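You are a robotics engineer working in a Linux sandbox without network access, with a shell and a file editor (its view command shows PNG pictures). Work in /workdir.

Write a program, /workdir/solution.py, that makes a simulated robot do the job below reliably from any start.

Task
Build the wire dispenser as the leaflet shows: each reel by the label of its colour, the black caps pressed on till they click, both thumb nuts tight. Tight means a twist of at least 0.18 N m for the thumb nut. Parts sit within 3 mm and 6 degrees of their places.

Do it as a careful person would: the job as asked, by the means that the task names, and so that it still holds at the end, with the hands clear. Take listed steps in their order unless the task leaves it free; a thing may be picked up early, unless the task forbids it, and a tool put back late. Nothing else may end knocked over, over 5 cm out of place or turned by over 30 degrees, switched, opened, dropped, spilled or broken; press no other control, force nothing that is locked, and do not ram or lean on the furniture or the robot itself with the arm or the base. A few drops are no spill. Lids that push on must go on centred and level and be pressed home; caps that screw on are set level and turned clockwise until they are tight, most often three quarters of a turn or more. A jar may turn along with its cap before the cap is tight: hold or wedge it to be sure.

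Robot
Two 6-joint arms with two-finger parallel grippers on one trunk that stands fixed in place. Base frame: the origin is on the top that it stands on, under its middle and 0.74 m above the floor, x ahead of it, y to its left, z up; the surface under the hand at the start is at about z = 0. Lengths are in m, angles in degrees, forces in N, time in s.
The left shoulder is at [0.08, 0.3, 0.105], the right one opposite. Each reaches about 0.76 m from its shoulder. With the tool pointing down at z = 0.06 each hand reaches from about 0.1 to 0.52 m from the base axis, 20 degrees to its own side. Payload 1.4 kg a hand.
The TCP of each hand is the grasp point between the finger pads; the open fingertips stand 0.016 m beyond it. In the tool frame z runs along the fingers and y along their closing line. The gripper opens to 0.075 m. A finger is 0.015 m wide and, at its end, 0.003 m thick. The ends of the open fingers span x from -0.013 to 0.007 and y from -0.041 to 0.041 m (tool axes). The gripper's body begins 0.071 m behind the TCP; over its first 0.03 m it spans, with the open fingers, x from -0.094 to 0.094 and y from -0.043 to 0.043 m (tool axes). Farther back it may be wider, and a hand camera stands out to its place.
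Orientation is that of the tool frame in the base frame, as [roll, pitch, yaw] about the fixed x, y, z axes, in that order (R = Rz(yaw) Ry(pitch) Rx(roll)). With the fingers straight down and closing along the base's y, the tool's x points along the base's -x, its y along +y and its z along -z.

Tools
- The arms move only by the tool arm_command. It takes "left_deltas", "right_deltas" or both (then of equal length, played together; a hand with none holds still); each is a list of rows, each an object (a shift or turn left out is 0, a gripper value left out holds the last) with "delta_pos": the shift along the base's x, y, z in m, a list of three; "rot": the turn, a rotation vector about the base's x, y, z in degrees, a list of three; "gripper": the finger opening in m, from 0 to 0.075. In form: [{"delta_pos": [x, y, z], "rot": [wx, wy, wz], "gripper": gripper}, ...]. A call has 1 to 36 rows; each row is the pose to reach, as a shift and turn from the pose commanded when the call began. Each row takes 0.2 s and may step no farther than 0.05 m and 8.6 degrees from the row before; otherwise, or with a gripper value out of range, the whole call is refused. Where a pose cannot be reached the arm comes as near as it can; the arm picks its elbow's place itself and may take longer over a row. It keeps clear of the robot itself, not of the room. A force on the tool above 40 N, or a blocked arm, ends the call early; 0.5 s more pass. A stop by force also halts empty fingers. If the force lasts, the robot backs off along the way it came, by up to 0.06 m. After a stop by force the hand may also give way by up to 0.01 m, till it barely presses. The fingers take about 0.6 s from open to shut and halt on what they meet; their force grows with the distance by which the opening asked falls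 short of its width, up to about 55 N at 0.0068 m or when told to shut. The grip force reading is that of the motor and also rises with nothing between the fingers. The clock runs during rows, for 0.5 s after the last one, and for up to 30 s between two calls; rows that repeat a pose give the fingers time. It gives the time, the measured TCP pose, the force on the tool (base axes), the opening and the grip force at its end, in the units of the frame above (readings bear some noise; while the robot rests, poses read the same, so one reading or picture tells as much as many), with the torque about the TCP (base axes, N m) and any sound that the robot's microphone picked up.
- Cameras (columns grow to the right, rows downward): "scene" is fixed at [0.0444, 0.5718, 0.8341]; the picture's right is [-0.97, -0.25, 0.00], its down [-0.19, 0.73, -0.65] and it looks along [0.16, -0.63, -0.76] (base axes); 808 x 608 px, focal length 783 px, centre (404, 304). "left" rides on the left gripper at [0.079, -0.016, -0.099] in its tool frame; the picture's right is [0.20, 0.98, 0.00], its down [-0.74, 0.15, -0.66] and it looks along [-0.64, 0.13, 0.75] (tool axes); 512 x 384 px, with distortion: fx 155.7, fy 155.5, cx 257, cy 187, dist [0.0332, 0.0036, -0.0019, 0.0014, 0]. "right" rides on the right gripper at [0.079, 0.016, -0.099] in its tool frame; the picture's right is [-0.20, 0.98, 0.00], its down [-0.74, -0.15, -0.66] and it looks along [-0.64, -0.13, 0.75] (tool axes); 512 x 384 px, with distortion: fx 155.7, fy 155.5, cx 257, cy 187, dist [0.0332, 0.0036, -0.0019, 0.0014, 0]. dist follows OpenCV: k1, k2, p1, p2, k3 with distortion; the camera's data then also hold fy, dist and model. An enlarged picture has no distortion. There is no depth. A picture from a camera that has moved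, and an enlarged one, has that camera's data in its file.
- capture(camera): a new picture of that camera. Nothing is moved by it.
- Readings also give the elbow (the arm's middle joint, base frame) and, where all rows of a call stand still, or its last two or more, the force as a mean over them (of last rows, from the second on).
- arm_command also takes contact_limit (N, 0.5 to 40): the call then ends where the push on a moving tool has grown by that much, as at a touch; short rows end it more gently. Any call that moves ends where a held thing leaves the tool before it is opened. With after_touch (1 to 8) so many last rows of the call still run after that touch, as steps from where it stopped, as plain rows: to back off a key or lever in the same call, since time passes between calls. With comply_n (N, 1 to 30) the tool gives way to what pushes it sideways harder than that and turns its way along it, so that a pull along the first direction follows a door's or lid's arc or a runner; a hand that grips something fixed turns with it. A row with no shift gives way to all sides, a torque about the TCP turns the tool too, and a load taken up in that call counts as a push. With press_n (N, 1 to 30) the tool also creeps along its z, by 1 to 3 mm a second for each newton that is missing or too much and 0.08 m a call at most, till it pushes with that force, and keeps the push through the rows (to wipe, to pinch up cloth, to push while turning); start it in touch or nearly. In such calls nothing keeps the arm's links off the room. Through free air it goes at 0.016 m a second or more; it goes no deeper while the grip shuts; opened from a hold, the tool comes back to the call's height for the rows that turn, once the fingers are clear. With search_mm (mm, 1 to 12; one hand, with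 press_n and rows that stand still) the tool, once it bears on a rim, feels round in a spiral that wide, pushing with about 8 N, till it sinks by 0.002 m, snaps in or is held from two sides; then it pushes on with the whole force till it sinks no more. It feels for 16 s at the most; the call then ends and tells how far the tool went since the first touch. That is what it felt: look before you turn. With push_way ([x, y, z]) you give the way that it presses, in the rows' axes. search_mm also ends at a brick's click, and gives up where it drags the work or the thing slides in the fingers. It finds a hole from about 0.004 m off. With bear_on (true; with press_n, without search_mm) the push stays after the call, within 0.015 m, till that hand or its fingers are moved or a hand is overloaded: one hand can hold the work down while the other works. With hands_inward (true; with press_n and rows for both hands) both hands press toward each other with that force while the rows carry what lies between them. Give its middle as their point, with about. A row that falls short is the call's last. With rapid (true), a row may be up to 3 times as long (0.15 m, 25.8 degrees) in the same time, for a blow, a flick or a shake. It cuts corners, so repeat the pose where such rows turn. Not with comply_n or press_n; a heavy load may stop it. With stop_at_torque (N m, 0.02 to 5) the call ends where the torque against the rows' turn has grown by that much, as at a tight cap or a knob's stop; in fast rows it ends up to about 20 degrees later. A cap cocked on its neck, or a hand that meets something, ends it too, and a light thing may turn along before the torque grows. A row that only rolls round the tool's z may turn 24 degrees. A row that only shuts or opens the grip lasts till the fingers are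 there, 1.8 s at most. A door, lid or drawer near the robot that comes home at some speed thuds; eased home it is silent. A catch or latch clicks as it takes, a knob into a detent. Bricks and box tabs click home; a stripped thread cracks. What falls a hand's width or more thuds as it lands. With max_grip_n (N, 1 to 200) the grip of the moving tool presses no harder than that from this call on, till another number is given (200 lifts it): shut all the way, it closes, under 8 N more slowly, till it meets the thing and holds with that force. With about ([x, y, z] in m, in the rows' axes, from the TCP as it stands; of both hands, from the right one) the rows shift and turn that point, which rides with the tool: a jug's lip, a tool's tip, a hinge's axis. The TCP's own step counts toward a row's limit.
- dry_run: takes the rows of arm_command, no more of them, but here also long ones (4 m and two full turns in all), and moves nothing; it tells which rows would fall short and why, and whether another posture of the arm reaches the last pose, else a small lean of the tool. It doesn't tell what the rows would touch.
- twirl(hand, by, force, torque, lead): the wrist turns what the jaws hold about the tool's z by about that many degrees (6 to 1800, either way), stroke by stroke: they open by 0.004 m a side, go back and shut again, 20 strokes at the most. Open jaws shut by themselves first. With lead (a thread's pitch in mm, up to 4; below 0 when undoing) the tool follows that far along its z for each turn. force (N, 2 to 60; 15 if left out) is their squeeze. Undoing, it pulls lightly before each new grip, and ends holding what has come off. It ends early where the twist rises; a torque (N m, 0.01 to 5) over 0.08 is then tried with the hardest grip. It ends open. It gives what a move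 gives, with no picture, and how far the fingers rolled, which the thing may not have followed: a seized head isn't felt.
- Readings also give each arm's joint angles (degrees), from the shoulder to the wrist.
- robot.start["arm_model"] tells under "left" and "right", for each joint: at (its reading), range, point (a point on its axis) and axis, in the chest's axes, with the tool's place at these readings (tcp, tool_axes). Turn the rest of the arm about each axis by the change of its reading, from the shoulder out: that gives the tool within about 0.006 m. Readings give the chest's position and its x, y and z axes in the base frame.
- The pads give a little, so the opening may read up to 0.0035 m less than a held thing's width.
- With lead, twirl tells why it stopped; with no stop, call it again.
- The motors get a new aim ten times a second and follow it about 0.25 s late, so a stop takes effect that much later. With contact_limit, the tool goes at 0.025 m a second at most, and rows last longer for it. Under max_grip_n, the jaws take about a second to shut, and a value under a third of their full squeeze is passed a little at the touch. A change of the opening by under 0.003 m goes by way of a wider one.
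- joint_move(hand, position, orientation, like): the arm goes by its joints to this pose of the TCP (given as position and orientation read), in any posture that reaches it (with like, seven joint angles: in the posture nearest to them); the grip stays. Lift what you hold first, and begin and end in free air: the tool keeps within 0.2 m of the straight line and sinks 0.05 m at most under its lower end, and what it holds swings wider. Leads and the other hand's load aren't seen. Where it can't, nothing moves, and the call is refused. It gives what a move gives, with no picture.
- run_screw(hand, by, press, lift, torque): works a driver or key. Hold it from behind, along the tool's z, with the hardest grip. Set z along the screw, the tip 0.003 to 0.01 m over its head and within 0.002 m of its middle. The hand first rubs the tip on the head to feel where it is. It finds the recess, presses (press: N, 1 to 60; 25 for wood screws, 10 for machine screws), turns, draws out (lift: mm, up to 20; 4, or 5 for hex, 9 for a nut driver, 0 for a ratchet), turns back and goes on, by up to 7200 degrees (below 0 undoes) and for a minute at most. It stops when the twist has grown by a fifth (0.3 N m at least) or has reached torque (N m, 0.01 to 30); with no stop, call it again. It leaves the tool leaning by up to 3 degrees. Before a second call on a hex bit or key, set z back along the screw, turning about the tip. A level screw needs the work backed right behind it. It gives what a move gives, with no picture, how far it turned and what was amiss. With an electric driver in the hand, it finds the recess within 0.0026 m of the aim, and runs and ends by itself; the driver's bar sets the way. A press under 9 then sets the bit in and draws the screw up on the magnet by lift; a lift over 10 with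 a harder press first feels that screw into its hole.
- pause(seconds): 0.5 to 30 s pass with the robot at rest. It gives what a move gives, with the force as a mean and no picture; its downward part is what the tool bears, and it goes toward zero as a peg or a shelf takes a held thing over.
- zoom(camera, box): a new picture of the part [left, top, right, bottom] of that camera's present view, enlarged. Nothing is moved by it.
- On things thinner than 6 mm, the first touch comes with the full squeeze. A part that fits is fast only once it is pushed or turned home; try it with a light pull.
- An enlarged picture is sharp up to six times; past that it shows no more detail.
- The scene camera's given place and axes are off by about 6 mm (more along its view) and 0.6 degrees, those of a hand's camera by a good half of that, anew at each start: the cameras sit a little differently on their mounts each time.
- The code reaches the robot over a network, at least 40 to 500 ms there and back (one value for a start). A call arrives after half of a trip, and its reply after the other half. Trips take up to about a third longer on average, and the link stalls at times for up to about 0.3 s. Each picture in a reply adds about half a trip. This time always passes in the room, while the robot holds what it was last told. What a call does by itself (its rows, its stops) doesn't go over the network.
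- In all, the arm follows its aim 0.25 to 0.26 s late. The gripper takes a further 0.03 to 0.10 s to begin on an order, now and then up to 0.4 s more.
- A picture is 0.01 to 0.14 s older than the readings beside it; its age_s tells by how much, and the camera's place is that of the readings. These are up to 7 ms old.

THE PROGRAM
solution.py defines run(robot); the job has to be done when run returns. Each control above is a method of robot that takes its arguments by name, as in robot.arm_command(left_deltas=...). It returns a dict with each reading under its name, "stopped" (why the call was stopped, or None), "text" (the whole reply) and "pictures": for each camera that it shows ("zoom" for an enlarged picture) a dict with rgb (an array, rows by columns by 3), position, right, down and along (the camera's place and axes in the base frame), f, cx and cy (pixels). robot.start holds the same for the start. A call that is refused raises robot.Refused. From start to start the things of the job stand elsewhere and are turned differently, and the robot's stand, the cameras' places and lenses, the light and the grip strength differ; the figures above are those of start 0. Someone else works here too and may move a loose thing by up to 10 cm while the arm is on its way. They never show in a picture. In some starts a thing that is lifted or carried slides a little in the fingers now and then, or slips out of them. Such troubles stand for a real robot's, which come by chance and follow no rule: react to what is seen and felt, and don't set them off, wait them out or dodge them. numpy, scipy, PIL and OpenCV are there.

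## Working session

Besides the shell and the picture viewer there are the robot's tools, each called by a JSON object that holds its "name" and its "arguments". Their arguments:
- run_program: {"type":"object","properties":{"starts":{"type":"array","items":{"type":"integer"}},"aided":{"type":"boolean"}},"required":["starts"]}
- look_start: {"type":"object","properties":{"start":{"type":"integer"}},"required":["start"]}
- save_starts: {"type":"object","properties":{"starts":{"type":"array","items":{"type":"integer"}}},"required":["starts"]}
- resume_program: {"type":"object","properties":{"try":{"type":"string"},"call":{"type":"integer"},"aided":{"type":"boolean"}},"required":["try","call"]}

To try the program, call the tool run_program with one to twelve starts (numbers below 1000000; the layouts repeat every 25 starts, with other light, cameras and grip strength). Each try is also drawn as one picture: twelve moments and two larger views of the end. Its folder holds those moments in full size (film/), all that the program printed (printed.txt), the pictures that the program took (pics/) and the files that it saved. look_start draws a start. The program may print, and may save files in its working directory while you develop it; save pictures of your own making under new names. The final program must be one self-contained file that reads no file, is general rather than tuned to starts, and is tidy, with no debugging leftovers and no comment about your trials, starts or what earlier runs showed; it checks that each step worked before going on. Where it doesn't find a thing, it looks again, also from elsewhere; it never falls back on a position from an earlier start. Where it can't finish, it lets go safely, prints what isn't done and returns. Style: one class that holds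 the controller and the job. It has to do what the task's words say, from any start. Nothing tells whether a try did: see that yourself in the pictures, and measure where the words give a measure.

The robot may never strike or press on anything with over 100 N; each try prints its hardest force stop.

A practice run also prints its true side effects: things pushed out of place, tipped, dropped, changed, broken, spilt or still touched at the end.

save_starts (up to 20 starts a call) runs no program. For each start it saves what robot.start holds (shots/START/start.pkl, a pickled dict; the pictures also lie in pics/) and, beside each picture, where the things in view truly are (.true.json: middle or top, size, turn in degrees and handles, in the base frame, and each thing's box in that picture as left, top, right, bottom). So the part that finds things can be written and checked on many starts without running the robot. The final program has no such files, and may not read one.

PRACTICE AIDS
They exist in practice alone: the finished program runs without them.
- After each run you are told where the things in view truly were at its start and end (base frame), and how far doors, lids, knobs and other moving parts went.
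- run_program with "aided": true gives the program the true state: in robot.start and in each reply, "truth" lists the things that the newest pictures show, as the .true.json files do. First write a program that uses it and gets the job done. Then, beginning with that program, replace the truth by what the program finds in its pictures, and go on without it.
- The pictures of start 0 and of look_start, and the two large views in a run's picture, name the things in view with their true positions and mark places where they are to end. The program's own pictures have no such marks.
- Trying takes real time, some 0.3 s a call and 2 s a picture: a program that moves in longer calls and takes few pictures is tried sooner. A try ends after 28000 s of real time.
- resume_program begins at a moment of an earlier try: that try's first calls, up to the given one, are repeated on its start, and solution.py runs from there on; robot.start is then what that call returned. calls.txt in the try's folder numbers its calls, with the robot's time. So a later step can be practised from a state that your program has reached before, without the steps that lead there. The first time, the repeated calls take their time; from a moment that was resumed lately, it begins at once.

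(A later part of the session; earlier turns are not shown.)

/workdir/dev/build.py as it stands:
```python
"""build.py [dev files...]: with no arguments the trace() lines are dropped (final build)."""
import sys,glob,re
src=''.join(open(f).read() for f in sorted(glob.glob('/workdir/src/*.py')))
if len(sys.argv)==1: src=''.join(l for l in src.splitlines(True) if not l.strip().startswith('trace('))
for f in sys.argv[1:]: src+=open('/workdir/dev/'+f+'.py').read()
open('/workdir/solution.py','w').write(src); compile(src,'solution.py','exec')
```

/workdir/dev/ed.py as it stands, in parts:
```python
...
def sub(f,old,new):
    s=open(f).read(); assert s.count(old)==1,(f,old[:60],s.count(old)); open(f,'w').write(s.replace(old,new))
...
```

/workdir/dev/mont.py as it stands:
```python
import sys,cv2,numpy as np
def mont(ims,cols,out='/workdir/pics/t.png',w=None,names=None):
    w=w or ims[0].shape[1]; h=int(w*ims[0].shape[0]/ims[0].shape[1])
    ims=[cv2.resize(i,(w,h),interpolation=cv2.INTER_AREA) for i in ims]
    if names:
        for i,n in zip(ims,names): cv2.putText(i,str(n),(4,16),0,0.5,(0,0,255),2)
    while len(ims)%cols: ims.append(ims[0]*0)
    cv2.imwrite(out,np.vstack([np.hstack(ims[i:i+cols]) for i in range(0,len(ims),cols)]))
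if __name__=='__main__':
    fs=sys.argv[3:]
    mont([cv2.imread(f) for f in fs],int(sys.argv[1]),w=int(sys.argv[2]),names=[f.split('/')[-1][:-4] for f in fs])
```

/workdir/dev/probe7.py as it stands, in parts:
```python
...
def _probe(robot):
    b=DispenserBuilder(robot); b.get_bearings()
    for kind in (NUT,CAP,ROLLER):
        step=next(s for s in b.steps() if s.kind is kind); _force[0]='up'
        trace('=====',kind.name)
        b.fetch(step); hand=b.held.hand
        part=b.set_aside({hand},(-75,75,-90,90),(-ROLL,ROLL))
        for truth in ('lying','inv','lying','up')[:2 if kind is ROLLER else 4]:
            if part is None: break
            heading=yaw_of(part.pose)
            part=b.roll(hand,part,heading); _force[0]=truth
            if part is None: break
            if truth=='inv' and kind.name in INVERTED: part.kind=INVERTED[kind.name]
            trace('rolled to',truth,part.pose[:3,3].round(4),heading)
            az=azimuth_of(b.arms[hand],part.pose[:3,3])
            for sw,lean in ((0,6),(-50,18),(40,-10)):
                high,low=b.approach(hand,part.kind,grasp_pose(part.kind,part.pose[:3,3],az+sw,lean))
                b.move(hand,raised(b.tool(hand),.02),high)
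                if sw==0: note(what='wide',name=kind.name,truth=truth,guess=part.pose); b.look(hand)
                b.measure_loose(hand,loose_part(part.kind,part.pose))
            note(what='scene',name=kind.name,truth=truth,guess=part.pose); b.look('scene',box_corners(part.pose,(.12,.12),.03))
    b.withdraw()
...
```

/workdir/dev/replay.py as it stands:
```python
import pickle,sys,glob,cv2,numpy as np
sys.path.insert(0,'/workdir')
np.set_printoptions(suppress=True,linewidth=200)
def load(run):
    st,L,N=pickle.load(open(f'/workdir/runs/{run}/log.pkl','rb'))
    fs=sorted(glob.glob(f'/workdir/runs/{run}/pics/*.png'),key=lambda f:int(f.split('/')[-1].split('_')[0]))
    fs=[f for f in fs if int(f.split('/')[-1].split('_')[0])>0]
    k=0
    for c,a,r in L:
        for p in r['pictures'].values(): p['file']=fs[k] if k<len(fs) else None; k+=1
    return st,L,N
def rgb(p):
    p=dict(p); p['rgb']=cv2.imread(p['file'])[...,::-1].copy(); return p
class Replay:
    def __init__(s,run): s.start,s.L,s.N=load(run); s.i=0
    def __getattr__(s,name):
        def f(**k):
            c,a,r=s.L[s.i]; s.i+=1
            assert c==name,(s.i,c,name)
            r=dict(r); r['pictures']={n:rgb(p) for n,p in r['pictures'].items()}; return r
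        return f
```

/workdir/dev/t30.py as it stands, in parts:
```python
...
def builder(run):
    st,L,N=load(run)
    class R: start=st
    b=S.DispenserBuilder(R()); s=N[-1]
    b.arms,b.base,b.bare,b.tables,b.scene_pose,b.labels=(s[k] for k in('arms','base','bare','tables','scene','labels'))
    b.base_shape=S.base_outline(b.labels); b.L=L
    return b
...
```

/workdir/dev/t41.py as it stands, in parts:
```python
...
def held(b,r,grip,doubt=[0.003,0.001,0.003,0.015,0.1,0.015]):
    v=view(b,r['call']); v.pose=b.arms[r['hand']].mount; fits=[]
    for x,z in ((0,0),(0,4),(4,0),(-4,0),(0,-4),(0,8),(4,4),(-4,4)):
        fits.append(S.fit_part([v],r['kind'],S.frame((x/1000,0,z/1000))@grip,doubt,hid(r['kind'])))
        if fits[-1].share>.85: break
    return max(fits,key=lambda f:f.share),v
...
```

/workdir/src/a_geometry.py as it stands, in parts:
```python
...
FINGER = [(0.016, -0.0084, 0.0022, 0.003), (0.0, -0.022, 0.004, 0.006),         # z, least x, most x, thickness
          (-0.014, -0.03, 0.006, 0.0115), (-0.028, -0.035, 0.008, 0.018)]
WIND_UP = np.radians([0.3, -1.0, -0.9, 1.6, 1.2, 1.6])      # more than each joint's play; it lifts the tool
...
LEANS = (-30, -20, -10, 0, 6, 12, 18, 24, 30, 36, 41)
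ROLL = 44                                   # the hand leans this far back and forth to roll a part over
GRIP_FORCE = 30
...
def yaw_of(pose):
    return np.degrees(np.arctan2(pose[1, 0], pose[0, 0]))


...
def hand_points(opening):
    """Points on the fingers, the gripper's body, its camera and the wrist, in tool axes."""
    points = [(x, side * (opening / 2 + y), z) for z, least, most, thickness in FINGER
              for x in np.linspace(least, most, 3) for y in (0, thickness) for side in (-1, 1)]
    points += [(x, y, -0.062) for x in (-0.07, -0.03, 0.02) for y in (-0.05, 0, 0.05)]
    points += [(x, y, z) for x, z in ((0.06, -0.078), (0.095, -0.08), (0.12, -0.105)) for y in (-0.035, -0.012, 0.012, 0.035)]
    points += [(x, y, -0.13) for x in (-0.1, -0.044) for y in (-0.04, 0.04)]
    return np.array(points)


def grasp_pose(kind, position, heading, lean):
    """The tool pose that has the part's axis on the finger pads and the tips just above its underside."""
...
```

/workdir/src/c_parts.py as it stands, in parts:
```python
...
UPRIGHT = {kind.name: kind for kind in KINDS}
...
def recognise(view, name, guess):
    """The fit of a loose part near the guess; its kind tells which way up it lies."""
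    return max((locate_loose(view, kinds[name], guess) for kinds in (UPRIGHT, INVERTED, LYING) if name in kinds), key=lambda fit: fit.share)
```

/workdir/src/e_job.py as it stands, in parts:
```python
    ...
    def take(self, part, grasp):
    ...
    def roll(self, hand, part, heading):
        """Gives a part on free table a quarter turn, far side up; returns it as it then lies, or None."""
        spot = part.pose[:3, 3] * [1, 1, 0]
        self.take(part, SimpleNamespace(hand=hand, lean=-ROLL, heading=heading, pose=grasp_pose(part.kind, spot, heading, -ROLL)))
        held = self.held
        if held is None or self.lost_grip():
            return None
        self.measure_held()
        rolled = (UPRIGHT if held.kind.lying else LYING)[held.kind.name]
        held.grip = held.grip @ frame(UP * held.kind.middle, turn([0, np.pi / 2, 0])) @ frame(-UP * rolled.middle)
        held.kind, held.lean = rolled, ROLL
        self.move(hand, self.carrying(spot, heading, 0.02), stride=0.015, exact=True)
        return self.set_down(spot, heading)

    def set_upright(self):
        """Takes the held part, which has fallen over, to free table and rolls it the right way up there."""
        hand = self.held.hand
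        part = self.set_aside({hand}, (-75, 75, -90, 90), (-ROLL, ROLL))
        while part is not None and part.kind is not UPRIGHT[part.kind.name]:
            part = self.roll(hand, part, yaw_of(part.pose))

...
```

```bash
cd /workdir
cat dev/ed.py; PYTHONPATH=dev python3 - <<'E'
from ed import *
sub(A,"""          (-0.014, -0.03, 0.006, 0.0115), (-0.028, -0.035, 0.008, 0.018)]""","""          (-0.014, -0.03, 0.006, 0.0115), (-0.028, -0.035, 0.008, 0.018), (-0.052, -0.094, 0.01, 0.025)]""")
sub(A,"""ROLL = 44                                   # the hand leans this far back and forth to roll a part over""","""ROLL = (-35, 49)                            # the hand rolls a part over by going from one lean to the other""")
sub(A,"""    points += [(x, y, -0.062) for x in (-0.07, -0.03, 0.02) for y in (-0.05, 0, 0.05)]
    points += [(x, y, z) for x, z in ((0.06, -0.078), (0.095, -0.08), (0.12, -0.105)) for y in (-0.035, -0.012, 0.012, 0.035)]""",
"""    points += [(x, y, -0.062) for x in (-0.1, -0.07, -0.03, 0.02) for y in (-0.05, 0, 0.05)]
    points += [(x, y, z) for x, z in ((0.06, -0.078), (0.095, -0.098), (0.11, -0.125)) for y in (-0.035, -0.012, 0.012, 0.035)]""")
sub(J,"""        self.take(part, SimpleNamespace(hand=hand, lean=-ROLL, heading=heading, pose=grasp_pose(part.kind, spot, heading, -ROLL)))""",
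"""        self.take(part, SimpleNamespace(hand=hand, lean=ROLL[0], heading=heading, pose=grasp_pose(part.kind, spot, heading, ROLL[0])))""")
sub(J,"held.kind, held.lean = rolled, ROLL\n","held.kind, held.lean = rolled, ROLL[1]\n")
sub(J,"""(-75, 75, -90, 90), (-ROLL, ROLL))
        while part is not None and part.kind is not UPRIGHT[part.kind.name]:
            part = self.roll(hand, part, yaw_of(part.pose))""","""(-75, 75, -90, 90), ROLL)
        for _ in range(4):
            if part is not None and part.kind is not UPRIGHT[part.kind.name]:
                part = self.roll(hand, part, yaw_of(part.pose))""")
E
sed -i 's/(-ROLL,ROLL)/ROLL/' dev/probe7.py; cat dev/t29.py
```

```text
A,B,C,D,J=('/workdir/src/'+n+'.py' for n in('a_geometry','b_vision','c_parts','d_robot','e_job'))
def sub(f,old,new):
    s=open(f).read(); assert s.count(old)==1,(f,old[:60],s.count(old)); open(f,'w').write(s.replace(old,new))
def between(f,a,b,new):
    s=open(f).read(); i=s.index(a); j=s.index(b,i+1); open(f,'w').write(s[:i]+new+s[j:])
from replay import *
import solution as S,time
from types import SimpleNamespace as NS
lay=pickle.load(open('layouts.pkl','rb'))
names={'felt washer':S.WASHER,'spindle cap':S.CAP,'nylon roller':S.ROLLER,'thumb nut':S.NUT,'roller guard':S.GUARD,**{c+' wire reel':k for c,k in S.REELS.items()}}
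for n in map(int,sys.argv[1:]):
    st=pickle.load(open(f'../shots/{n}/start.pkl','rb'))
    class R: start=st
    b=S.DispenserBuilder(R()); b.bare[:]=True
    v=S.make_view(st['pictures']['scene'],b.scene_pose)
    tab=S.table_colour(S.top_view(v,S.ground_grid((0.3,0),(0.2,0.35),0,0.005)))
    sc,pose,b.labels=S.match_labels(v,tab,(0.38,-0.05),(0.15,0.4),[0],[('blue','green','red')]); b.base=pose
    for t in lay[n]:
        if t['name'] in names:
            k=names[t['name']]; b.loose.append(S.loose_part(k,S.level_frame((*t['centre'][:2],k.rest),t['yaw'])))
    out=[]; t0=time.time()
    for step in b.steps():
        try: pl=b.placings(step)
        except RuntimeError as e: out.append(f'!!{e}'); continue
        parts=b.likeliest(step.kind,.7)
        if not parts: out.append('(none '+step.kind.name+')'); b.fitted.append(NS(kind=step.kind,pose=b.base@step.seat)); continue
        plans=[(p,b.plan_grasp(p,pl)) for p in parts]
        p,g=min(plans,key=lambda x:np.inf if x[1] is None else x[1].cost)
        if g is None: out.append(f'!!NOGRASP {step.kind.name} {p.pose[:2,3].round(3)}')
        else:
            d=(g.hand,g.lean) in pl; c=g.cost-(0 if d else .8); pc=min(x.cost for x in pl.values())
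            if c>.6 or pc>.6 or not d: out.append(f'{step.kind.name[-6:]}{"" if d else "*"}'+(f'({c:.1f},{pc:.1f},{p.pose[0,3]:.2f},{p.pose[1,3]:.2f},l{g.lean})' if c>.6 or pc>.6 else ''))
        b.forget(p); b.fitted.append(NS(kind=step.kind,pose=b.base@step.seat))
    print(n,round(sc,2),b.base[:2,3].round(2),round(time.time()-t0),' '.join(out),flush=True)
```

```bash
cd /workdir && python3 dev/build.py hook probe7 && cd dev && export OMP_NUM_THREADS=1 && (python3 t29.py $(seq 0 12) > p_a.txt 2>&1 & python3 t29.py $(seq 13 24) > p_b.txt 2>&1; wait); cat p_a.txt p_b.txt
```

```text
0 0.42 [ 0.38 -0.08] 53 
1 0.15 [0.37 0.01] 35 (none nylon roller) mb nut*
2 0.4 [ 0.38 -0.28] 29 
3 0.27 [ 0.39 -0.2 ] 29 
4 0.22 [ 0.38 -0.18] 48 n reel(0.6,0.0,0.42,0.20,l36) roller(0.8,0.1,0.15,-0.32,l-20)
5 0.67 [ 0.39 -0.17] 35 n reel*
6 0.43 [ 0.38 -0.03] 32 
7 0.42 [ 0.38 -0.17] 36 n reel(0.6,0.0,0.63,0.13,l36)
8 0.71 [ 0.38 -0.09] 41 washer* (none thumb nut)
9 0.68 [ 0.37 -0.16] 31 washer*
10 0.27 [ 0.38 -0.08] 33 washer(0.6,0.0,0.47,0.30,l36)
11 0.53 [ 0.38 -0.08] 31 
12 0.66 [ 0.39 -0.04] 29 
13 0.7 [0.36 0.03] 53 washer(0.8,0.0,0.13,0.22,l36)
14 0.41 [ 0.38 -0.11] 33 d reel(0.6,0.0,0.30,0.26,l36) (none nylon roller)
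15 0.69 [ 0.38 -0.29] 29 e reel(0.6,0.0,0.49,0.12,l36) roller(1.3,0.1,0.38,-0.43,l6)
16 0.44 [ 0.38 -0.19] 28 n reel* (none nylon roller)
17 0.28 [ 0.37 -0.18] 32 n reel(0.6,0.0,0.47,0.15,l36)
18 0.42 [ 0.39 -0.18] 30 (none thumb nut)
19 0.33 [ 0.38 -0.08] 34 
20 0.59 [ 0.38 -0.08] 39 washer(0.6,0.0,0.23,0.28,l36) mb nut*
21 0.74 [0.39 0.03] 35 mb nut*
22 0.45 [ 0.39 -0.08] 45 mb nut*(0.6,0.2,0.13,-0.26,l-30)
23 0.67 [0.38 0.02] 35 mb nut*
24 0.57 [ 0.38 -0.27] 32 
```

{"name": "run_program", "arguments": {"starts": [36,37,41,43]}}

```text
start 36: the program ran to its end; ended at 522 s after 240 calls; force stops 0; side effects: none; picture: runs/020_start36/film.png
truly, at the start (base frame, m): felt washer middle [0.213, 0.023, 0.004], turned -127.0 degrees; blue wire reel middle [0.398, 0.275, 0.015], turned -46.0 degrees; nylon roller middle [0.333, -0.301, 0.007], turned 177.0 degrees; felt washer middle [0.318, 0.106, 0.004], turned -155.0 degrees; green wire reel middle [0.552, 0.248, 0.015], turned 57.0 degrees; nylon roller middle [0.226, -0.236, 0.007], turned -101.0 degrees; felt washer middle [0.427, 0.155, 0.004], turned -163.0 degrees; red wire reel middle [0.296, 0.188, 0.015], turned 14.0 degrees; nylon roller middle [0.163, -0.076, 0.007], turned 149.0 degrees; roller guard middle [0.485, -0.346, 0.015], turned -118.0 degrees; spindle cap middle [0.213, -0.128, 0.008], turned 67.0 degrees; spindle cap middle [0.234, -0.182, 0.008], turned 175.0 degrees; spindle cap middle [0.278, -0.29, 0.008], turned -147.0 degrees; thumb nut middle [0.38, -0.406, 0.007], turned 154.0 degrees; yellow jig peg middle [0.405, 0.391, 0.027], turned 90.0 degrees; yellow jig peg middle [0.355, 0.391, 0.027], turned 90.0 degrees
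truly, at the end (base frame, m): 
.6 2.7] 0.9
[211] rolled to lying [ 0.2054  0.443  -0.    ] 119.28334242751252
[214]    shares lying {'up': (0.41, 1.4), 'lying': (0.98, -1.6)}
[214] loose nylon roller 0.98 [207.3 442.9  -1.6] [ 1.9 -0.1 -1.6] lying 120.5
[216]    shares lying {'up': (0.42, 4.6), 'lying': (0.99, -2.1)}
[216] loose nylon roller 0.99 [207.  442.5  -2.1] [ 1.6 -0.5 -2.1] lying 119.0
[218]    shares lying {'up': (0.44, 6.2), 'lying': (1.0, -2.5)}
[218] loose nylon roller 1.0 [206.2 442.6  -2.5] [ 0.8 -0.4 -2.5] lying 119.9
[221]    shares lying {'up': (0.3, -1.2), 'lying': (0.91, 1.9)}
[221] loose nylon roller 0.91 [206.8 441.4   1.9] [ 1.4 -1.6  1.9] lying 119.8
[222]     settle [-0.2  0.8 -0.9]
[223]     down [0.3 0.7 0.9]
[224] take 119 -35 0.0219 [0.0, 3.3, 0.1]
[226] held 1.0 0 [-7.6  0.  25. ] [2.5 0.  2.4] 3.5
[231] rolled to inv [ 0.2035  0.4439 -0.    ] 119.28334242751252
[234]    shares inv {'up': (0.97, -1.2), 'lying': (0.77, -7.2)}
[234] loose nylon roller 0.97 [204.2 448.6  -1.2] [ 0.7  4.7 -1.2] up 119.3
[236]    shares inv {'up': (0.98, -1.7), 'lying': (0.82, -6.5)}
[236] loose nylon roller 0.98 [203.7 448.8  -1.7] [ 0.2  4.9 -1.7] up 119.3
[238]    shares inv {'up': (0.92, -0.5), 'lying': (0.8, 2.2)}
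[238] loose nylon roller 0.92 [202.6 447.8  -0.5] [-0.9  3.9 -0.5] up 119.3
cpu 97
................................................................................................................................................................................................................................................................................................................................................................................................................................................................................................................................................................................................................................................................................................................................................................................................................................................................................................................................................................................................................................................................................................................................................................................................................................................

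start 37: the program ran to its end; ended at 602 s after 283 calls; force stops 0; side effects: none; picture: runs/020_start37/film.png
truly, at the start (base frame, m): felt washer middle [0.229, -0.126, 0.004], turned -164.0 degrees; blue wire reel middle [0.349, 0.161, 0.015], turned 130.0 degrees; nylon roller middle [0.281, -0.354, 0.007], turned -131.0 degrees; felt washer middle [0.209, 0.026, 0.004], turned 163.0 degrees; green wire reel middle [0.426, 0.33, 0.015], turned 157.0 degrees; nylon roller middle [0.278, -0.308, 0.007], turned -91.0 degrees; felt washer middle [0.614, 0.238, 0.004], turned -131.0 degrees; red wire reel middle [0.245, 0.18, 0.015], turned -41.0 degrees; nylon roller middle [0.468, -0.198, 0.007], turned 86.0 degrees; roller guard middle [0.47, -0.307, 0.015], turned -92.0 degrees; spindle cap middle [0.25, -0.182, 0.008], turned 125.0 degrees; spindle cap middle [0.347, -0.219, 0.008], turned 9.0 degrees; spindle cap middle [0.363, -0.264, 0.008], turned 89.0 degrees; thumb nut middle [0.341, -0.328, 0.007], turned -36.0 degrees; thumb nut middle [0.384, -0.389, 0.007], turned 138.0 degrees; wooden rest middle [0.47, -0.307, 0.006], turned -92.0 degrees
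truly, at the end (base frame, m): 
 0.    ] -55.78022657408601
[256]    shares lying {'up': (0.35, 2.0), 'lying': (1.0, 0.0)}
[256] loose nylon roller 1.0 [ 282.3 -223.5    0. ] [4.  2.7 0. ] lying 123.6
[258]    shares lying {'up': (0.39, 3.4), 'lying': (0.99, -1.7)}
[258] loose nylon roller 0.99 [ 283.4 -224.7   -1.7] [ 5.1  1.5 -1.7] lying 122.4
[260]    shares lying {'up': (0.33, -2.1), 'lying': (0.93, 1.1)}
[260] loose nylon roller 0.93 [ 280.2 -222.9    1.1] [1.9 3.2 1.1] lying 124.5
[263]    shares lying {'up': (0.27, -8.5), 'lying': (0.98, 2.8)}
[263] loose nylon roller 0.98 [ 277.8 -227.     2.8] [-0.5 -0.8  2.8] lying 123.2
[264]     settle [ 1.  -0.3  1.4]
[265]     settle [-0.4  0.5 -0.2]
[266]     down [-0.8  2.1  1. ]
[267] take -56 -35 0.0215 [-2.4, 1.1, -0.6]
[269] held 1.0 0 [-11.8   0.   22.6] [0.6 0.  1.5] 2.3
[274] rolled to inv [ 0.2781 -0.2268  0.    ] -55.78022657408601
[277]    shares inv {'up': (1.0, 0.1), 'lying': (0.86, 1.7)}
[277] loose nylon roller 1.0 [ 283.5 -232.4    0.1] [ 5.5 -5.6  0.1] up -55.8
[279]    shares inv {'up': (0.92, 0.5), 'lying': (0.85, -5.9)}
[279] loose nylon roller 0.92 [ 283.2 -232.5    0.5] [ 5.1 -5.7  0.5] up -55.8
[281]    shares inv {'up': (1.0, 0.1), 'lying': (0.88, 1.3)}
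[281] loose nylon roller 1.0 [ 281.6 -230.7    0.1] [ 3.6 -3.9  0.1] up -55.8
cpu 115
................................................................................................................................................................................................................................................................................................................................................................................................................................................................................................................................................................................................................................................................................................................................................................................................................................................................................................................................................................................................................................................................................................................................................................................................................................................

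start 41: the program ran to its end; ended at 705 s after 333 calls; force stops 0; side effects: none; picture: runs/020_start41/film.png
truly, at the start (base frame, m): felt washer middle [0.338, 0.173, 0.004], turned -90.0 degrees; blue wire reel middle [0.323, 0.055, 0.015], turned -83.0 degrees; nylon roller middle [0.257, -0.323, 0.007], turned 148.0 degrees; felt washer middle [0.248, -0.011, 0.004], turned -43.0 degrees; green wire reel middle [0.586, 0.135, 0.015], turned -98.0 degrees; nylon roller middle [0.265, -0.443, 0.007], turned 28.0 degrees; felt washer middle [0.169, -0.058, 0.004], turned 79.0 degrees; red wire reel middle [0.18, 0.104, 0.015], turned -25.0 degrees; nylon roller middle [0.335, -0.471, 0.007], turned -77.0 degrees; roller guard middle [0.48, -0.439, 0.015], turned -83.0 degrees; spindle cap middle [0.187, -0.347, 0.008], turned 104.0 degrees; spindle cap middle [0.35, -0.418, 0.008], turned 24.0 degrees; spindle cap middle [0.374, -0.376, 0.008], turned -93.0 degrees; thumb nut middle [0.31, -0.552, 0.007], turned -58.0 degrees; thumb nut middle [0.29, -0.378, 0.007], turned 113.0 degrees; yellow jig peg middle [0.405, 0.291, 0.027], turned 90.0 degrees
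truly, at the end (base frame, m): felt washer middle [0.338, 0.173, 0.004], turned -90.0 degrees; blue wire reel middle [0.323, 0.055, 0.015], turned -83.0 degrees; nylon roller middle [0.258, -0.323, 0.007], turned 149.0 degrees; felt washer middle [0.248, -0.011, 0.004], turned -43.0 degrees; green wire reel middle [0.586, 0.135, 0.015], turned -98.0 degrees; nylon roller middle [0.354, -0.418, 0.007], turned 176.0 degrees; felt washer middle [0.169, -0.058, 0.004], turned 79.0 degrees; red wire reel middle [0.18, 0.104, 0.015], turned -25.0 degrees; nylon roller middle [0.335, -0.471, 0.007], turned -77.0 degrees; roller guard middle [0.48, -0.439, 0.015], turned -83.0 degrees; spindle cap middle [0.187, -0.347, 0.008], turned 104.0 degrees; spindle cap middle [0.297, -0.407, 0.008], turned 177.0 degrees; spindle cap middle [0.375, -0.377, 0.008], turned -93.0 degrees; thumb nut middle [0.31, -0.552, 0.007], turned -58.0 degrees; thumb nut middle [0.245, -0.183, 0.007], turned -127.0 degrees; teal t-shirt middle [0.212, -0.839, 0.022]
 -0.4211 -0.    ] 52.14337698005256
[306]    shares lying {'up': (0.26, 1.9), 'lying': (0.99, 2.4)}
[306] loose nylon roller 0.99 [ 352.5 -422.7    2.4] [ 1.3 -1.6  2.4] lying 52.1
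[308]    shares lying {'up': (0.35, -0.7), 'lying': (1.0, -1.3)}
[308] loose nylon roller 1.0 [ 353.8 -426.1   -1.3] [ 2.6 -4.9 -1.3] lying 52.5
[310]    shares lying {'up': (0.35, 0.6), 'lying': (0.98, 1.2)}
[310] loose nylon roller 0.98 [ 351.7 -422.2    1.2] [ 0.5 -1.   1.2] lying 52.3
[313]    shares lying {'up': (0.33, -2.8), 'lying': (0.98, 1.1)}
[313] loose nylon roller 0.98 [ 351.4 -423.7    1.1] [ 0.1 -2.6  1.1] lying 52.1
[314]     settle [0.5 0.2 0.2]
[315]     down [-0.  -0.2  1.6]
[316]     down [ 0.3 -0.  -0.7]
[317] take 52 -35 0.0232 [-1.4, -0.3, -0.2]
[319] held 1.0 0 [-9.3 -0.  20.4] [ 0.1 -0.  -0.8] 0.7
[324] rolled to inv [ 0.3505 -0.4183  0.    ] 52.14337698005256
[327]    shares inv {'up': (0.97, 0.7), 'lying': (0.79, -0.1)}
[327] loose nylon roller 0.97 [ 355.9 -418.2    0.7] [5.5 0.  0.7] up 52.1
[329]    shares inv {'up': (0.92, 0.8), 'lying': (0.68, 0.0)}
[329] loose nylon roller 0.92 [ 356.  -418.8    0.8] [ 5.5 -0.5  0.8] up 52.1
[331]    shares inv {'up': (0.94, 0.9), 'lying': (0.78, -0.1)}
[331] loose nylon roller 0.94 [ 354.2 -417.     0.9] [3.7 1.3 0.9] up 52.1
cpu 128
................................................................................................................................................................................................................................................................................................................................................................................................................................................................................................................................................................................................................................................................................................................................................................................................................................................................................................................................................................................................................................................................................................................................................................................................................................................

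start 43: the program ran to its end; ended at 590 s after 291 calls; force stops 0; side effects: none; picture: runs/020_start43/film.png
truly, at the start (base frame, m): felt washer middle [0.234, -0.342, 0.004], turned 20.0 degrees; blue wire reel middle [0.304, 0.044, 0.015], turned 5.0 degrees; nylon roller middle [0.339, -0.401, 0.007], turned -122.0 degrees; felt washer middle [0.125, -0.106, 0.004], turned -25.0 degrees; green wire reel middle [0.451, -0.002, 0.015], turned -149.0 degrees; nylon roller middle [0.283, -0.43, 0.007], turned 142.0 degrees; felt washer middle [0.218, -0.096, 0.004], turned -99.0 degrees; red wire reel middle [0.151, 0.066, 0.015], turned -113.0 degrees; nylon roller middle [0.207, -0.166, 0.007], turned -50.0 degrees; roller guard middle [0.47, -0.456, 0.015], turned -90.0 degrees; spindle cap middle [0.185, -0.283, 0.008], turned -23.0 degrees; spindle cap middle [0.29, -0.366, 0.008], turned -23.0 degrees; spindle cap middle [0.401, -0.344, 0.008], turned -169.0 degrees; thumb nut middle [0.216, -0.489, 0.007], turned -156.0 degrees; thumb nut middle [0.369, -0.53, 0.007], turned 132.0 degrees; yellow jig peg middle [0.405, 0.291, 0.027], turned 90.0 degrees
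truly, at the end (base frame, m): felt washer middle [0.234, -0.342, 0.004], turned 20.0 degrees; blue wire reel middle [0.304, 0.044, 0.015], turned 5.0 degrees; nylon roller middle [0.339, -0.401, 0.007], turned -122.0 degrees; felt washer middle [0.125, -0.106, 0.004], turned -25.0 degrees; green wire reel middle [0.451, -0.002, 0.015], turned -149.0 degrees; nylon roller middle [0.283, -0.43, 0.007], turned 142.0 degrees; felt washer middle [0.218, -0.096, 0.004], turned -99.0 degrees; red wire reel middle [0.151, 0.066, 0.015], turned -111.0 degrees; nylon roller middle [0.237, 0.069, 0.007], turned 62.0 degrees; roller guard middle [0.47, -0.456, 0.015], turned -90.0 degrees; spindle cap middle [0.185, -0.283, 0.008], turned -23.0 degrees; spindle cap middle [0.143, -0.494, 0.008], turned 19.0 degrees; spindle cap middle [0.401, -0.344, 0.008], turned -169.0 degrees; thumb nut middle [0.205, -0.451, 0.007], turned -29.0 degrees; thumb nut middle [0.369, -0.53, 0.007], turned 132.0 degrees; teal t-shirt middle [0.212, -0.839, 0.022]
, 1.6), 'inv': (0.58, -0.3), 'lying': (0.77, 1.4)}
[263] loose black cap 0.96 [ 138.3 -499.4    1.6] [ 0.1 -6.3  1.6] up 5.9
[265]    shares up {'up': (0.94, 1.7), 'inv': (0.45, 0.7), 'lying': (0.62, -0.1)}
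[265] loose black cap 0.94 [ 137.4 -498.9    1.7] [-0.8 -5.8  1.7] up 5.9
[267]    shares up {'up': (0.85, 2.3), 'inv': (0.56, -2.9), 'lying': (0.78, 4.5)}
[267] loose black cap 0.85 [ 138.4 -497.3    2.3] [ 0.2 -4.2  2.3] up 5.9
[268] ===== nylon roller
[268] pick nylon roller [ 0.21  -0.172  0.   ] right 40 6 0.0 direct
[271]    shares up {'up': (0.97, 0.3), 'lying': (0.67, 0.3)}
[271] loose nylon roller 0.97 [ 208.7 -170.2    0.3] [-1.6 -0.6  0.3] up -0.0
[273]    shares up {'up': (1.0, 0.4), 'lying': (0.81, 0.2)}
[273] loose nylon roller 1.0 [ 208.1 -170.3    0.4] [-0.6 -0.   0.1] up -0.0
[274]     settle [-1.6 -0.2  0.8]
[275]     settle [ 1.1  0.2 -1.5]
[276]     down [-0.3 -0.5  0.9]
[277] take 41 6 0.023 [-0.5, -1.0, -0.1]
[278] aside 0.39 [0.242 0.064 0.   ] 153
[280] held 1.0 0 [-2.8  0.2 18.7] [-0.3  0.2 -0.8] 0.6
[286]    shares up {'up': (0.94, 3.3), 'lying': (0.71, 6.1)}
[286] loose nylon roller 0.94 [240.6  62.9   3.3] [-1.1 -1.   3.3] up 153.4
[287]     settle [-0.4 -0.4  1.5]
[288]     down [ 0.4 -0.8 11.7]
[288] take 153 -35 0.0295 [-2.5, 3.2, 23.8]
cpu 120
................................................................................................................................................................................................................................................................................................................................................................................................................................................................................................................................................................................................................................................................................................................................................................................................................................................................................................................................................................................................................................................................................................................................................................................................................................................
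```

```bash
cd /workdir && for s in 36 37 41 43; do echo == $s; grep -E "=====|aside|take|rolled|shares|held|Error|down" runs/020_start$s/printed.txt | cut -c1-130 | sed -e "s/'//g" | awk '/shares/{printf "%s\n",$0;next}{print}' | grep -v "down \[.* -\?[01]\.[0-9]*\]" | sed -n '1,75p' | sed '/nylon/,$d'; done
```

```text
== 36
[72] ===== thumb nut
[75]    shares up {up: (0.91, 0.5), inv: (0.65, 6.7), lying: (0.78, -6.4)}
[77]    shares up {up: (0.94, 0.3), inv: (0.69, 6.8), lying: (0.74, -2.3)}
[81] take -52 6 0.0249 [-2.8, 1.7, 0.0]
[82] aside -0.22 [0.152 0.082 0.   ] -13
  #83 t=162.5 arm_command: stopped in row 7 (right hand): | stopped in row 7 (right hand): the held thing left the tool; the comma
[83] ===== black cap
[88]    shares up {up: (0.96, 1.6), inv: (0.44, 0.8), lying: (0.82, -8.4)}
[90]    shares up {up: (0.98, 1.9), inv: (0.4, 1.5), lying: (0.78, 1.9)}
[92]     down [-0.1 -0.9 -0. ]
[93] take -70 18 0.0207 [1.5, -6.7, 6.3]
[94] aside -0.24 [0.242 0.082 0.   ] 25
[96] held 0.98 0 [ 1.4  0.4 18.9] [ 0.4  0.4 -1.2] 0.1
[102]    shares up {up: (0.95, -1.2), inv: (0.66, -5.1), lying: (0.88, -2.4)}
[105] take 25 -35 0.0207 [2.1, -0.5, 1.7]
[107] held 1.0 0 [-7.2  0.5 18.3] [ 1.9  0.5 -2.1] 0.3
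[112] rolled to lying [0.2425 0.0833 0.    ] 24.82367075575423
[115]    shares lying {up: (0.45, 0.0), inv: (0.35, 5.1), lying: (0.92, -0.0)}
[117]    shares lying {up: (0.45, -1.4), inv: (0.4, -2.2), lying: (0.95, 0.6)}
[119]    shares lying {up: (0.39, 0.3), inv: (0.4, 0.0), lying: (0.88, -1.2)}
[122]    shares lying {up: (0.35, -0.4), inv: (0.39, 0.3), lying: (0.94, -0.4)}
[126] take 25 -35 0.0213 [-2.5, 1.4, 0.3]
[128] held 1.0 0 [-7.1 -0.1 20.1] [ 2.  -0.1 -0.2] 3.3
[133] rolled to inv [0.2426 0.0851 0.    ] 24.82367075575423
[136]    shares inv {up: (0.52, 1.5), inv: (0.81, 0.7), lying: (0.8, -1.9)}
[138]    shares inv {up: (0.5, -0.5), inv: (0.63, -1.0), lying: (0.84, 1.5)}
[140]    shares inv {up: (0.51, 3.7), inv: (0.79, -1.1), lying: (0.83, 6.1)}
[143]    shares inv {up: (0.56, 2.8), inv: (0.79, -1.7), lying: (0.85, -4.6)}
[147] take 25 -35 0.0213 [3.5, -1.0, 1.7]
[149] held 0.68 0 [-5.5  0.4 17.1] [ 2.8  0.4 -1. ] 0.2
[154] rolled to lying [ 0.243   0.0859 -0.    ] 24.82367075575423
[157]    shares lying {up: (0.38, 2.0), inv: (0.42, 0.2), lying: (0.97, -4.3)}
[159]    shares lying {up: (0.39, -0.8), inv: (0.44, -1.9), lying: (0.89, -0.0)}
[161]    shares lying {up: (0.39, 2.7), inv: (0.4, 6.5), lying: (0.96, -5.1)}
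[164]    shares lying {up: (0.39, -3.1), inv: (0.35, 4.2), lying: (0.88, -4.8)}
[167] take 25 -35 0.0211 [-3.8, 1.3, 1.1]
[169] held 1.0 0 [-5.9 -0.  19.7] [ 3.8 -0.  -1.1] 3.7
[174] rolled to up [ 0.2435  0.0864 -0.    ] 24.82367075575423
[177]    shares up {up: (0.88, -0.5), inv: (0.6, -1.5), lying: (0.84, 0.3)}
[179]    shares up {up: (0.95, -1.1), inv: (0.47, -1.0), lying: (0.8, 1.6)}
[181]    shares up {up: (0.8, 0.1), inv: (0.61, -4.7), lying: (0.79, 7.2)}
== 37
[73] ===== thumb nut
[76]    shares up {up: (0.9, -0.9), inv: (0.71, 5.6), lying: (0.83, -4.2)}
[78]    shares up {up: (0.96, -0.1), inv: (0.71, 6.7), lying: (0.8, -2.5)}
[82] take -6 6 0.0247 [2.0, 1.5, -0.1]
[83] aside -0.06 [ 0.152 -0.098  0.   ] 141
[85] held 0.96 0 [-1.1  0.3 17.6] [ 0.2  0.3 -0.3] 0.4
[91]    shares up {up: (0.86, -7.3), inv: (0.71, -3.2), lying: (0.49, -0.5)}
[93] take 141 -35 0.0314 [-0.5, -0.7, 2.4]
[94] ===== black cap
[100]    shares up {up: (0.94, 3.7), inv: (0.39, -0.2), lying: (0.79, -6.8)}
[102]    shares up {up: (0.95, 3.6), inv: (0.4, 3.1), lying: (0.78, 3.1)}
[105]     down [-0.9  5.2 -3.6]
[105] take -69 18 0.0329 [2.7, -7.0, 1.4]
[109]    shares up {up: (0.98, 4.5), inv: (0.35, 1.4), lying: (0.8, -5.9)}
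[111]    shares up {up: (0.96, 3.4), inv: (0.45, 3.0), lying: (0.75, 3.7)}
[113]     down [-2.1  4.2 -3.3]
[113] take -99 18 0.0328 [1.8, -6.8, 1.5]
[117]    shares up {up: (0.98, 3.7), inv: (0.42, 0.3), lying: (0.8, -6.5)}
[119]    shares up {up: (0.98, 4.9), inv: (0.4, 4.5), lying: (0.8, -4.3)}
[122]     down [-1.3  0.6 -3.1]
[122] take -39 18 0.0328 [3.1, -8.7, 0.7]
[128]    shares up {up: (0.94, 1.3), inv: (0.39, 0.7), lying: (0.81, -3.0)}
[130]    shares up {up: (0.95, 1.2), inv: (0.42, 0.7), lying: (0.83, -6.9)}
[135] take 32 24 0.0209 [0.4, 0.1, 2.8]
[136] aside 0.24 [ 0.224 -0.062  0.   ] 130
[138] held 0.98 0 [ 0.8  0.2 20. ] [ 0.6  0.2 -0.6] 0.7
[144]    shares up {up: (0.99, 1.2), inv: (0.73, -2.6), lying: (0.86, -0.2)}
[148] take 130 -35 0.0209 [0.8, 0.7, 2.3]
[150] held 1.0 0 [-8.8  0.1 19.4] [ 0.3  0.1 -0.9] 0.2
[155] rolled to lying [ 0.2229 -0.0609  0.    ] 130.4302199656292
[158]    shares lying {up: (0.37, 6.3), inv: (0.45, 5.7), lying: (1.0, 0.3)}
[160]    shares lying {up: (0.4, 1.5), inv: (0.35, 2.6), lying: (0.93, -0.5)}
[162]    shares lying {up: (0.35, 0.3), inv: (0.35, 1.4), lying: (0.86, -0.7)}
[165]    shares lying {up: (0.37, 0.8), inv: (0.35, -0.3), lying: (0.98, 0.2)}
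[167]     down [ 0.8 -0.9 -1. ]
[168] take 130 -35 0.021 [-0.2, 1.2, 0.9]
[170] held 0.99 0 [-7.9  0.1 19. ] [ 1.9  0.1 -0.3] 3.0
[175] rolled to inv [ 0.2225 -0.0583 -0.    ] 130.4302199656292
[178]    shares inv {up: (0.48, 3.5), inv: (0.76, 2.4), lying: (0.83, -2.9)}
[180]    shares inv {up: (0.57, 2.8), inv: (0.66, 1.5), lying: (0.86, -0.3)}
[182]    shares inv {up: (0.56, 5.4), inv: (0.79, 1.4), lying: (0.86, 0.1)}
[185]    shares inv {up: (0.57, 3.0), inv: (0.73, 0.8), lying: (0.84, 0.5)}
[188] take 130 -35 0.0206 [-0.7, -3.9, 1.2]
[190] held 0.79 0 [-7.6  0.1 16.8] [-0.1  0.1 -1.8] 0.1
[195] rolled to lying [ 0.2226 -0.0578 -0.    ] 130.4302199656292
[198]    shares lying {up: (0.37, 1.1), inv: (0.4, 1.3), lying: (1.0, -0.5)}
[200]    shares lying {up: (0.4, 0.2), inv: (0.35, -0.9), lying: (0.95, 1.6)}
[202]    shares lying {up: (0.37, -0.1), inv: (0.4, 4.9), lying: (0.87, -3.3)}
[205]    shares lying {up: (0.28, -1.0), inv: (0.35, -1.7), lying: (0.86, -0.2)}
[209] take 130 -35 0.0213 [1.0, 1.3, 2.5]
[211] held 1.0 0 [-8.1 -0.  19.8] [ 0.8 -0.  -1.5] 3.1
[216] rolled to up [ 0.2216 -0.057  -0.    ] 130.4302199656292
[219]    shares up {up: (0.93, 1.4), inv: (0.58, 0.0), lying: (0.77, 3.4)}
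[221]    shares up {up: (0.96, 1.8), inv: (0.47, 0.9), lying: (0.76, 1.3)}
[223]    shares up {up: (0.87, 1.3), inv: (0.58, -3.2), lying: (0.79, 5.8)}
== 41
[71] ===== thumb nut
[74]    shares up {up: (0.77, -0.2), inv: (0.62, 6.8), lying: (0.82, -6.8)}
[76]    shares up {up: (0.91, 1.3), inv: (0.77, 7.9), lying: (0.76, 0.0)}
[79] take -19 6 0.0248 [-0.9, 1.7, 3.5]
[80] aside 0.26 [ 0.242 -0.188  0.   ] 107
[82] held 0.99 0 [ 0.3  0.2 20.5] [0.2 0.2 0.4] 0.3
[88]    shares up {up: (0.84, -8.7), inv: (0.7, 3.3), lying: (0.46, -0.5)}
[90]     down [-0.1 -1.5  4. ]
[91]     down [-0.4 -2.   3.6]
[92]     down [-0.7 -2.5  2.4]
[93] take 107 -35 0.0246 [-5.1, 1.8, 11.3]
[95] held 0.87 0 [-8.8 -0.8 18.1] [ 2.  -0.8 -2.7] 0.1
[100] rolled to lying [ 0.2411 -0.1859  0.    ] 106.57585780679109
[103]    shares lying {up: (0.51, -0.5), inv: (0.7, -1.9), lying: (0.92, -5.5)}
[105]    shares lying {up: (0.65, -1.0), inv: (0.74, 7.5), lying: (0.92, 0.6)}
[107]    shares lying {up: (0.55, -4.6), inv: (0.78, 4.9), lying: (0.98, -2.7)}
[110]    shares lying {up: (0.6, -1.1), inv: (0.69, -1.0), lying: (0.9, 0.1)}
[113] take 107 -35 0.0252 [1.1, 2.0, 2.3]
[115] held 0.88 0 [-12.5  -0.   21.2] [-1.2 -0.  -1. ] 0.8
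[120] rolled to inv [ 0.2423 -0.1861  0.    ] 106.57585780679109
[123]    shares inv {up: (0.76, -1.7), inv: (0.94, 1.8), lying: (0.88, -4.1)}
[125]    shares inv {up: (0.66, -1.9), inv: (0.99, 3.2), lying: (0.88, -10.5)}
[127]    shares inv {up: (0.86, -2.1), inv: (0.99, -0.3), lying: (0.78, -0.3)}
[130]    shares inv {up: (0.77, -12.3), inv: (0.99, -1.2), lying: (0.66, 0.6)}
[133] take 107 -35 0.025 [-0.6, -0.7, -0.4]
[135] held 0.99 0 [-8.3 -0.  18. ] [-1.  -0.  -1.1] 0.1
[140] rolled to lying [ 0.2407 -0.1833 -0.    ] 106.57585780679109
[143]    shares lying {up: (0.46, -0.3), inv: (0.57, -1.3), lying: (0.95, 3.2)}
[145]    shares lying {up: (0.48, 1.3), inv: (0.58, 7.2), lying: (0.98, 0.8)}
[147]    shares lying {up: (0.49, 6.1), inv: (0.76, -1.0), lying: (0.98, 0.2)}
[150]    shares lying {up: (0.59, -0.8), inv: (0.67, 6.0), lying: (0.96, -1.5)}
[154] take 107 -35 0.0249 [-1.3, -3.4, 1.9]
[156] held 0.95 0 [-9.5 -0.  21.4] [ 1.1 -0.  -1.1] 0.9
[161] rolled to up [ 0.2424 -0.1843  0.    ] 106.57585780679109
[164]    shares up {up: (0.86, -0.4), inv: (0.62, 7.5), lying: (0.82, -8.2)}
[166]    shares up {up: (0.76, 1.1), inv: (0.71, 6.8), lying: (0.86, -5.4)}
[168]    shares up {up: (0.91, -0.7), inv: (0.66, 4.8), lying: (0.67, -2.9)}
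[169] ===== black cap
[172]    shares up {up: (0.88, 0.4), inv: (0.58, -1.3), lying: (0.78, -7.5)}
[174]    shares up {up: (0.91, 0.4), inv: (0.48, 0.2), lying: (0.84, -0.4)}
[177]     down [-0.2  0.2 -1. ]
[178] take -37 6 0.0207 [0.1, 0.2, 1.2]
[179] aside 0.31 [ 0.296 -0.404  0.   ] 51
[181] held 0.98 0 [-1.7 -0.  18.2] [ 0.7 -0.  -0.8] 0.2
[187]    shares up {up: (0.76, 1.8), inv: (0.66, -2.7), lying: (0.8, 1.8)}
[189]     down [-2.3 -0.1  3.9]
[190]     down [-1.7 -1.   3.2]
[191]     down [-1.1 -0.4  2.6]
[192] take 51 -35 0.0206 [-2.1, 0.3, 14.3]
[194] held 0.78 0 [-14.3  -0.1  21.8] [-3.1 -0.1  0.4] 0.4
[199] rolled to lying [ 0.2958 -0.4038  0.    ] 51.16834883145543
[202]    shares lying {up: (0.38, 1.8), inv: (0.42, 0.6), lying: (0.94, 0.0)}
[204]    shares lying {up: (0.41, 4.1), inv: (0.39, 2.5), lying: (0.97, -4.5)}
[206]    shares lying {up: (0.35, 5.9), inv: (0.4, -0.2), lying: (0.95, 0.6)}
[209]    shares lying {up: (0.35, -0.5), inv: (0.27, -6.7), lying: (0.98, 1.0)}
[211]     down [-1.  -0.1  2.9]
[212]     down [-1.   0.   2.5]
[214] take 51 -35 0.0205 [5.9, 1.5, 15.6]
[216] held 0.99 0 [-11.9  -0.   21.6] [-1.2 -0.  -0.3] 0.9
[221] rolled to inv [ 0.296  -0.4023  0.    ] 51.16834883145543
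[224]    shares inv {up: (0.5, 1.9), inv: (0.73, 1.1), lying: (0.82, -4.5)}
[226]    shares inv {up: (0.48, 0.3), inv: (0.65, 0.5), lying: (0.86, -3.4)}
[228]    shares inv {up: (0.55, 6.5), inv: (0.69, 2.3), lying: (0.76, 6.7)}
[231]    shares inv {up: (0.37, 4.7), inv: (0.68, 1.8), lying: (0.83, 0.1)}
[233]     down [-1.4 -0.   5. ]
[234]     down [-1.3  0.4  3.7]
[235]     down [-2.4  0.3  2.3]
[236] take 51 -35 0.0207 [3.5, 2.7, 23.2]
[238] held 0.77 0 [-11.4  -0.1  22.1] [-1.4 -0.1  2.7] 0.3
[243] rolled to lying [ 0.2972 -0.3997  0.    ] 51.16834883145543
[246]    shares lying {up: (0.38, 7.1), inv: (0.37, 0.7), lying: (0.98, -0.6)}
[248]    shares lying {up: (0.39, 1.1), inv: (0.37, 5.0), lying: (0.88, 0.3)}
[250]    shares lying {up: (0.26, 5.3), inv: (0.35, 6.2), lying: (0.97, -5.0)}
[253]    shares lying {up: (0.35, -1.5), inv: (0.34, 0.4), lying: (0.98, 0.2)}
[256]     down [-2.4 -0.1  3.7]
== 43
[71] ===== thumb nut
[74]    shares up {up: (0.77, 4.2), inv: (0.7, 8.5), lying: (0.69, -1.8)}
[77]    shares up {up: (0.76, 3.6), inv: (0.71, 9.5), lying: (0.87, -0.4)}
[79]    shares up {up: (0.77, 3.9), inv: (0.72, 10.3), lying: (0.87, -0.0)}
[82] take -120 12 0.0238 [-0.8, 2.2, -0.2]
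[83] aside 0.02 [ 0.188 -0.458  0.   ] 24
[85] held 0.89 0 [ 1.   0.3 19.2] [ 0.1  0.3 -0.5] 0.8
[91]    shares up {up: (0.86, 4.0), inv: (0.71, 8.1), lying: (0.7, -0.2)}
[94] take 24 -35 0.0237 [-2.7, 1.4, 2.4]
[96] held 0.85 0 [-7.8  0.3 20.4] [-0.3  0.3 -0.1] 1.1
[101] rolled to lying [ 0.1919 -0.4576  0.    ] 24.029595319317572
[104]    shares lying {up: (0.46, 0.5), inv: (0.67, 1.4), lying: (0.93, 0.9)}
[106]    shares lying {up: (0.54, 0.6), inv: (0.74, -1.5), lying: (0.87, 1.1)}
[108]    shares lying {up: (0.46, -1.1), inv: (0.59, 0.6), lying: (0.95, -0.3)}
[111]    shares lying {up: (0.58, -0.9), inv: (0.66, 1.8), lying: (0.98, 0.2)}
[114] take 24 -35 0.0251 [2.3, -0.1, 1.5]
[116] held 0.88 0 [-9.  -0.  21.2] [ 0.7 -0.   0. ] 2.3
[121] rolled to inv [ 0.1945 -0.4558 -0.    ] 24.029595319317572
[124]    shares inv {up: (0.86, -1.8), inv: (0.99, 3.0), lying: (0.83, -2.9)}
[126]    shares inv {up: (0.83, -1.0), inv: (0.95, 3.2), lying: (0.8, -6.1)}
[128]    shares inv {up: (0.91, -3.7), inv: (0.97, 1.7), lying: (0.82, 4.0)}
[131]    shares inv {up: (0.84, -0.2), inv: (1.0, 3.3), lying: (0.72, -7.4)}
[133]     down [-1.8 -0.5  2.3]
[136] take 24 -35 0.025 [0.7, -0.9, 1.9]
[138] held 1.0 0 [-8.3 -0.1 17.9] [ 1.2 -0.1 -0.5] 1.6
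[143] rolled to lying [ 0.1973 -0.4542  0.    ] 24.029595319317572
[146]    shares lying {up: (0.46, 5.6), inv: (0.66, -1.6), lying: (0.91, 1.5)}
[148]    shares lying {up: (0.54, 7.6), inv: (0.67, 5.0), lying: (0.96, 0.9)}
[150]    shares lying {up: (0.56, 5.6), inv: (0.77, -0.3), lying: (0.97, 3.3)}
[153]    shares lying {up: (0.56, -7.5), inv: (0.7, 5.4), lying: (0.98, 0.1)}
[156] take 24 -35 0.025 [-1.5, 0.7, 1.9]
[158] held 0.98 0 [-10.7  -0.   22. ] [-0.3 -0.  -1.2] 1.9
[163] rolled to up [ 0.2003 -0.4527  0.    ] 24.029595319317572
[166]    shares up {up: (0.91, 2.3), inv: (0.63, 8.8), lying: (0.7, -0.3)}
[168]    shares up {up: (0.84, 2.8), inv: (0.72, 8.5), lying: (0.85, -2.5)}
[170]    shares up {up: (0.91, 0.4), inv: (0.63, 5.2), lying: (0.68, -3.4)}
[171] ===== black cap
[174]    shares up {up: (0.9, -0.3), inv: (0.6, -2.0), lying: (0.76, -0.1)}
[176]    shares up {up: (0.9, 0.0), inv: (0.48, -2.6), lying: (0.8, -9.4)}
[179] take -17 6 0.0209 [-1.5, 0.7, 0.3]
[180] aside 0.1 [ 0.134 -0.494  0.   ] 6
[182] held 0.97 0 [-3.5  0.  19.4] [-0.2  0.  -1. ] 0.3
[188]    shares up {up: (0.77, 3.0), inv: (0.68, -1.0), lying: (0.84, -5.2)}
[190]     down [ 0.2 -1.1 -0. ]
[191] take 6 -35 0.0206 [-1.4, 2.8, 1.0]
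[193] held 0.86 0 [-8.5  0.1 19.5] [ 0.2  0.1 -0.6] 0.8
[198] rolled to lying [ 0.1345 -0.4951  0.    ] 5.8888558961710515
[201]    shares lying {up: (0.33, -1.9), inv: (0.32, 4.7), lying: (0.93, 1.8)}
[203]    shares lying {up: (0.4, 0.2), inv: (0.35, 1.4), lying: (0.88, -0.4)}
[205]    shares lying {up: (0.29, 1.4), inv: (0.37, -6.3), lying: (0.92, 1.6)}
[208]    shares lying {up: (0.32, 1.4), inv: (0.35, -0.9), lying: (0.98, 1.4)}
[212] take 6 -35 0.021 [1.2, -0.6, 1.2]
[214] held 1.0 0 [-10.1   0.   18.5] [-0.4  0.  -1.5] 3.1
[219] rolled to inv [ 0.1353 -0.4945  0.    ] 5.8888558961710515
[222]    shares inv {up: (0.46, 7.9), inv: (0.79, 3.2), lying: (0.78, -3.1)}
[224]    shares inv {up: (0.41, 5.6), inv: (0.65, 5.6), lying: (0.86, -1.7)}
[226]    shares inv {up: (0.56, 7.0), inv: (0.76, 3.1), lying: (0.8, 2.6)}
[229]    shares inv {up: (0.43, 1.3), inv: (0.71, 2.1), lying: (0.78, 0.5)}
[233] take 6 -35 0.0208 [-0.7, 2.2, 2.3]
[235] held 0.91 0 [-8.7 -0.2 19.1] [-0.8 -0.2  0.5] 0.7
[240] rolled to lying [ 0.1372 -0.4934  0.    ] 5.8888558961710515
[243]    shares lying {up: (0.41, 4.0), inv: (0.29, -0.7), lying: (0.98, 1.1)}
[245]    shares lying {up: (0.4, 0.0), inv: (0.35, 5.7), lying: (0.85, 0.7)}
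[247]    shares lying {up: (0.35, -6.1), inv: (0.34, 1.5), lying: (0.97, -0.3)}
[250]    shares lying {up: (0.32, 2.6), inv: (0.26, 0.9), lying: (0.92, 1.9)}
[253] take 6 -35 0.021 [-2.2, 2.1, 1.2]
[255] held 1.0 0 [-9.8  0.  19.5] [-1.3  0.  -1. ] 2.8
[260] rolled to up [ 0.1381 -0.4931  0.    ] 5.8888558961710515
[263]    shares up {up: (0.96, 1.6), inv: (0.58, -0.3), lying: (0.77, 1.4)}
[265]    shares up {up: (0.94, 1.7), inv: (0.45, 0.7), lying: (0.62, -0.1)}
[267]    shares up {up: (0.85, 2.3), inv: (0.56, -2.9), lying: (0.78, 4.5)}
```

```bash
cd /workdir
cd dev && cat > t61.py <<'E'
from t30 import *
ims=[]
for run,calls in (('020_start36',(102,115,117,119,122,136,138,140,143)),('020_start41',(88,103,105,107,110,123,125,127,130)),('020_start37',(91,178,180,182,185,256,258,260,263))):
    b=builder(run)
    for i in calls:
        im=cv2.imread(list(b.L[i-1][2]['pictures'].values())[0]['file']); ims.append(cv2.resize(im[:,64:448],(170,170)))
rows=[np.hstack(ims[k:k+9]) for k in range(0,27,9)]
cv2.imwrite('../pics/t.png',np.vstack(rows))
E
python3 t61.py
```

```text
(no output)
```

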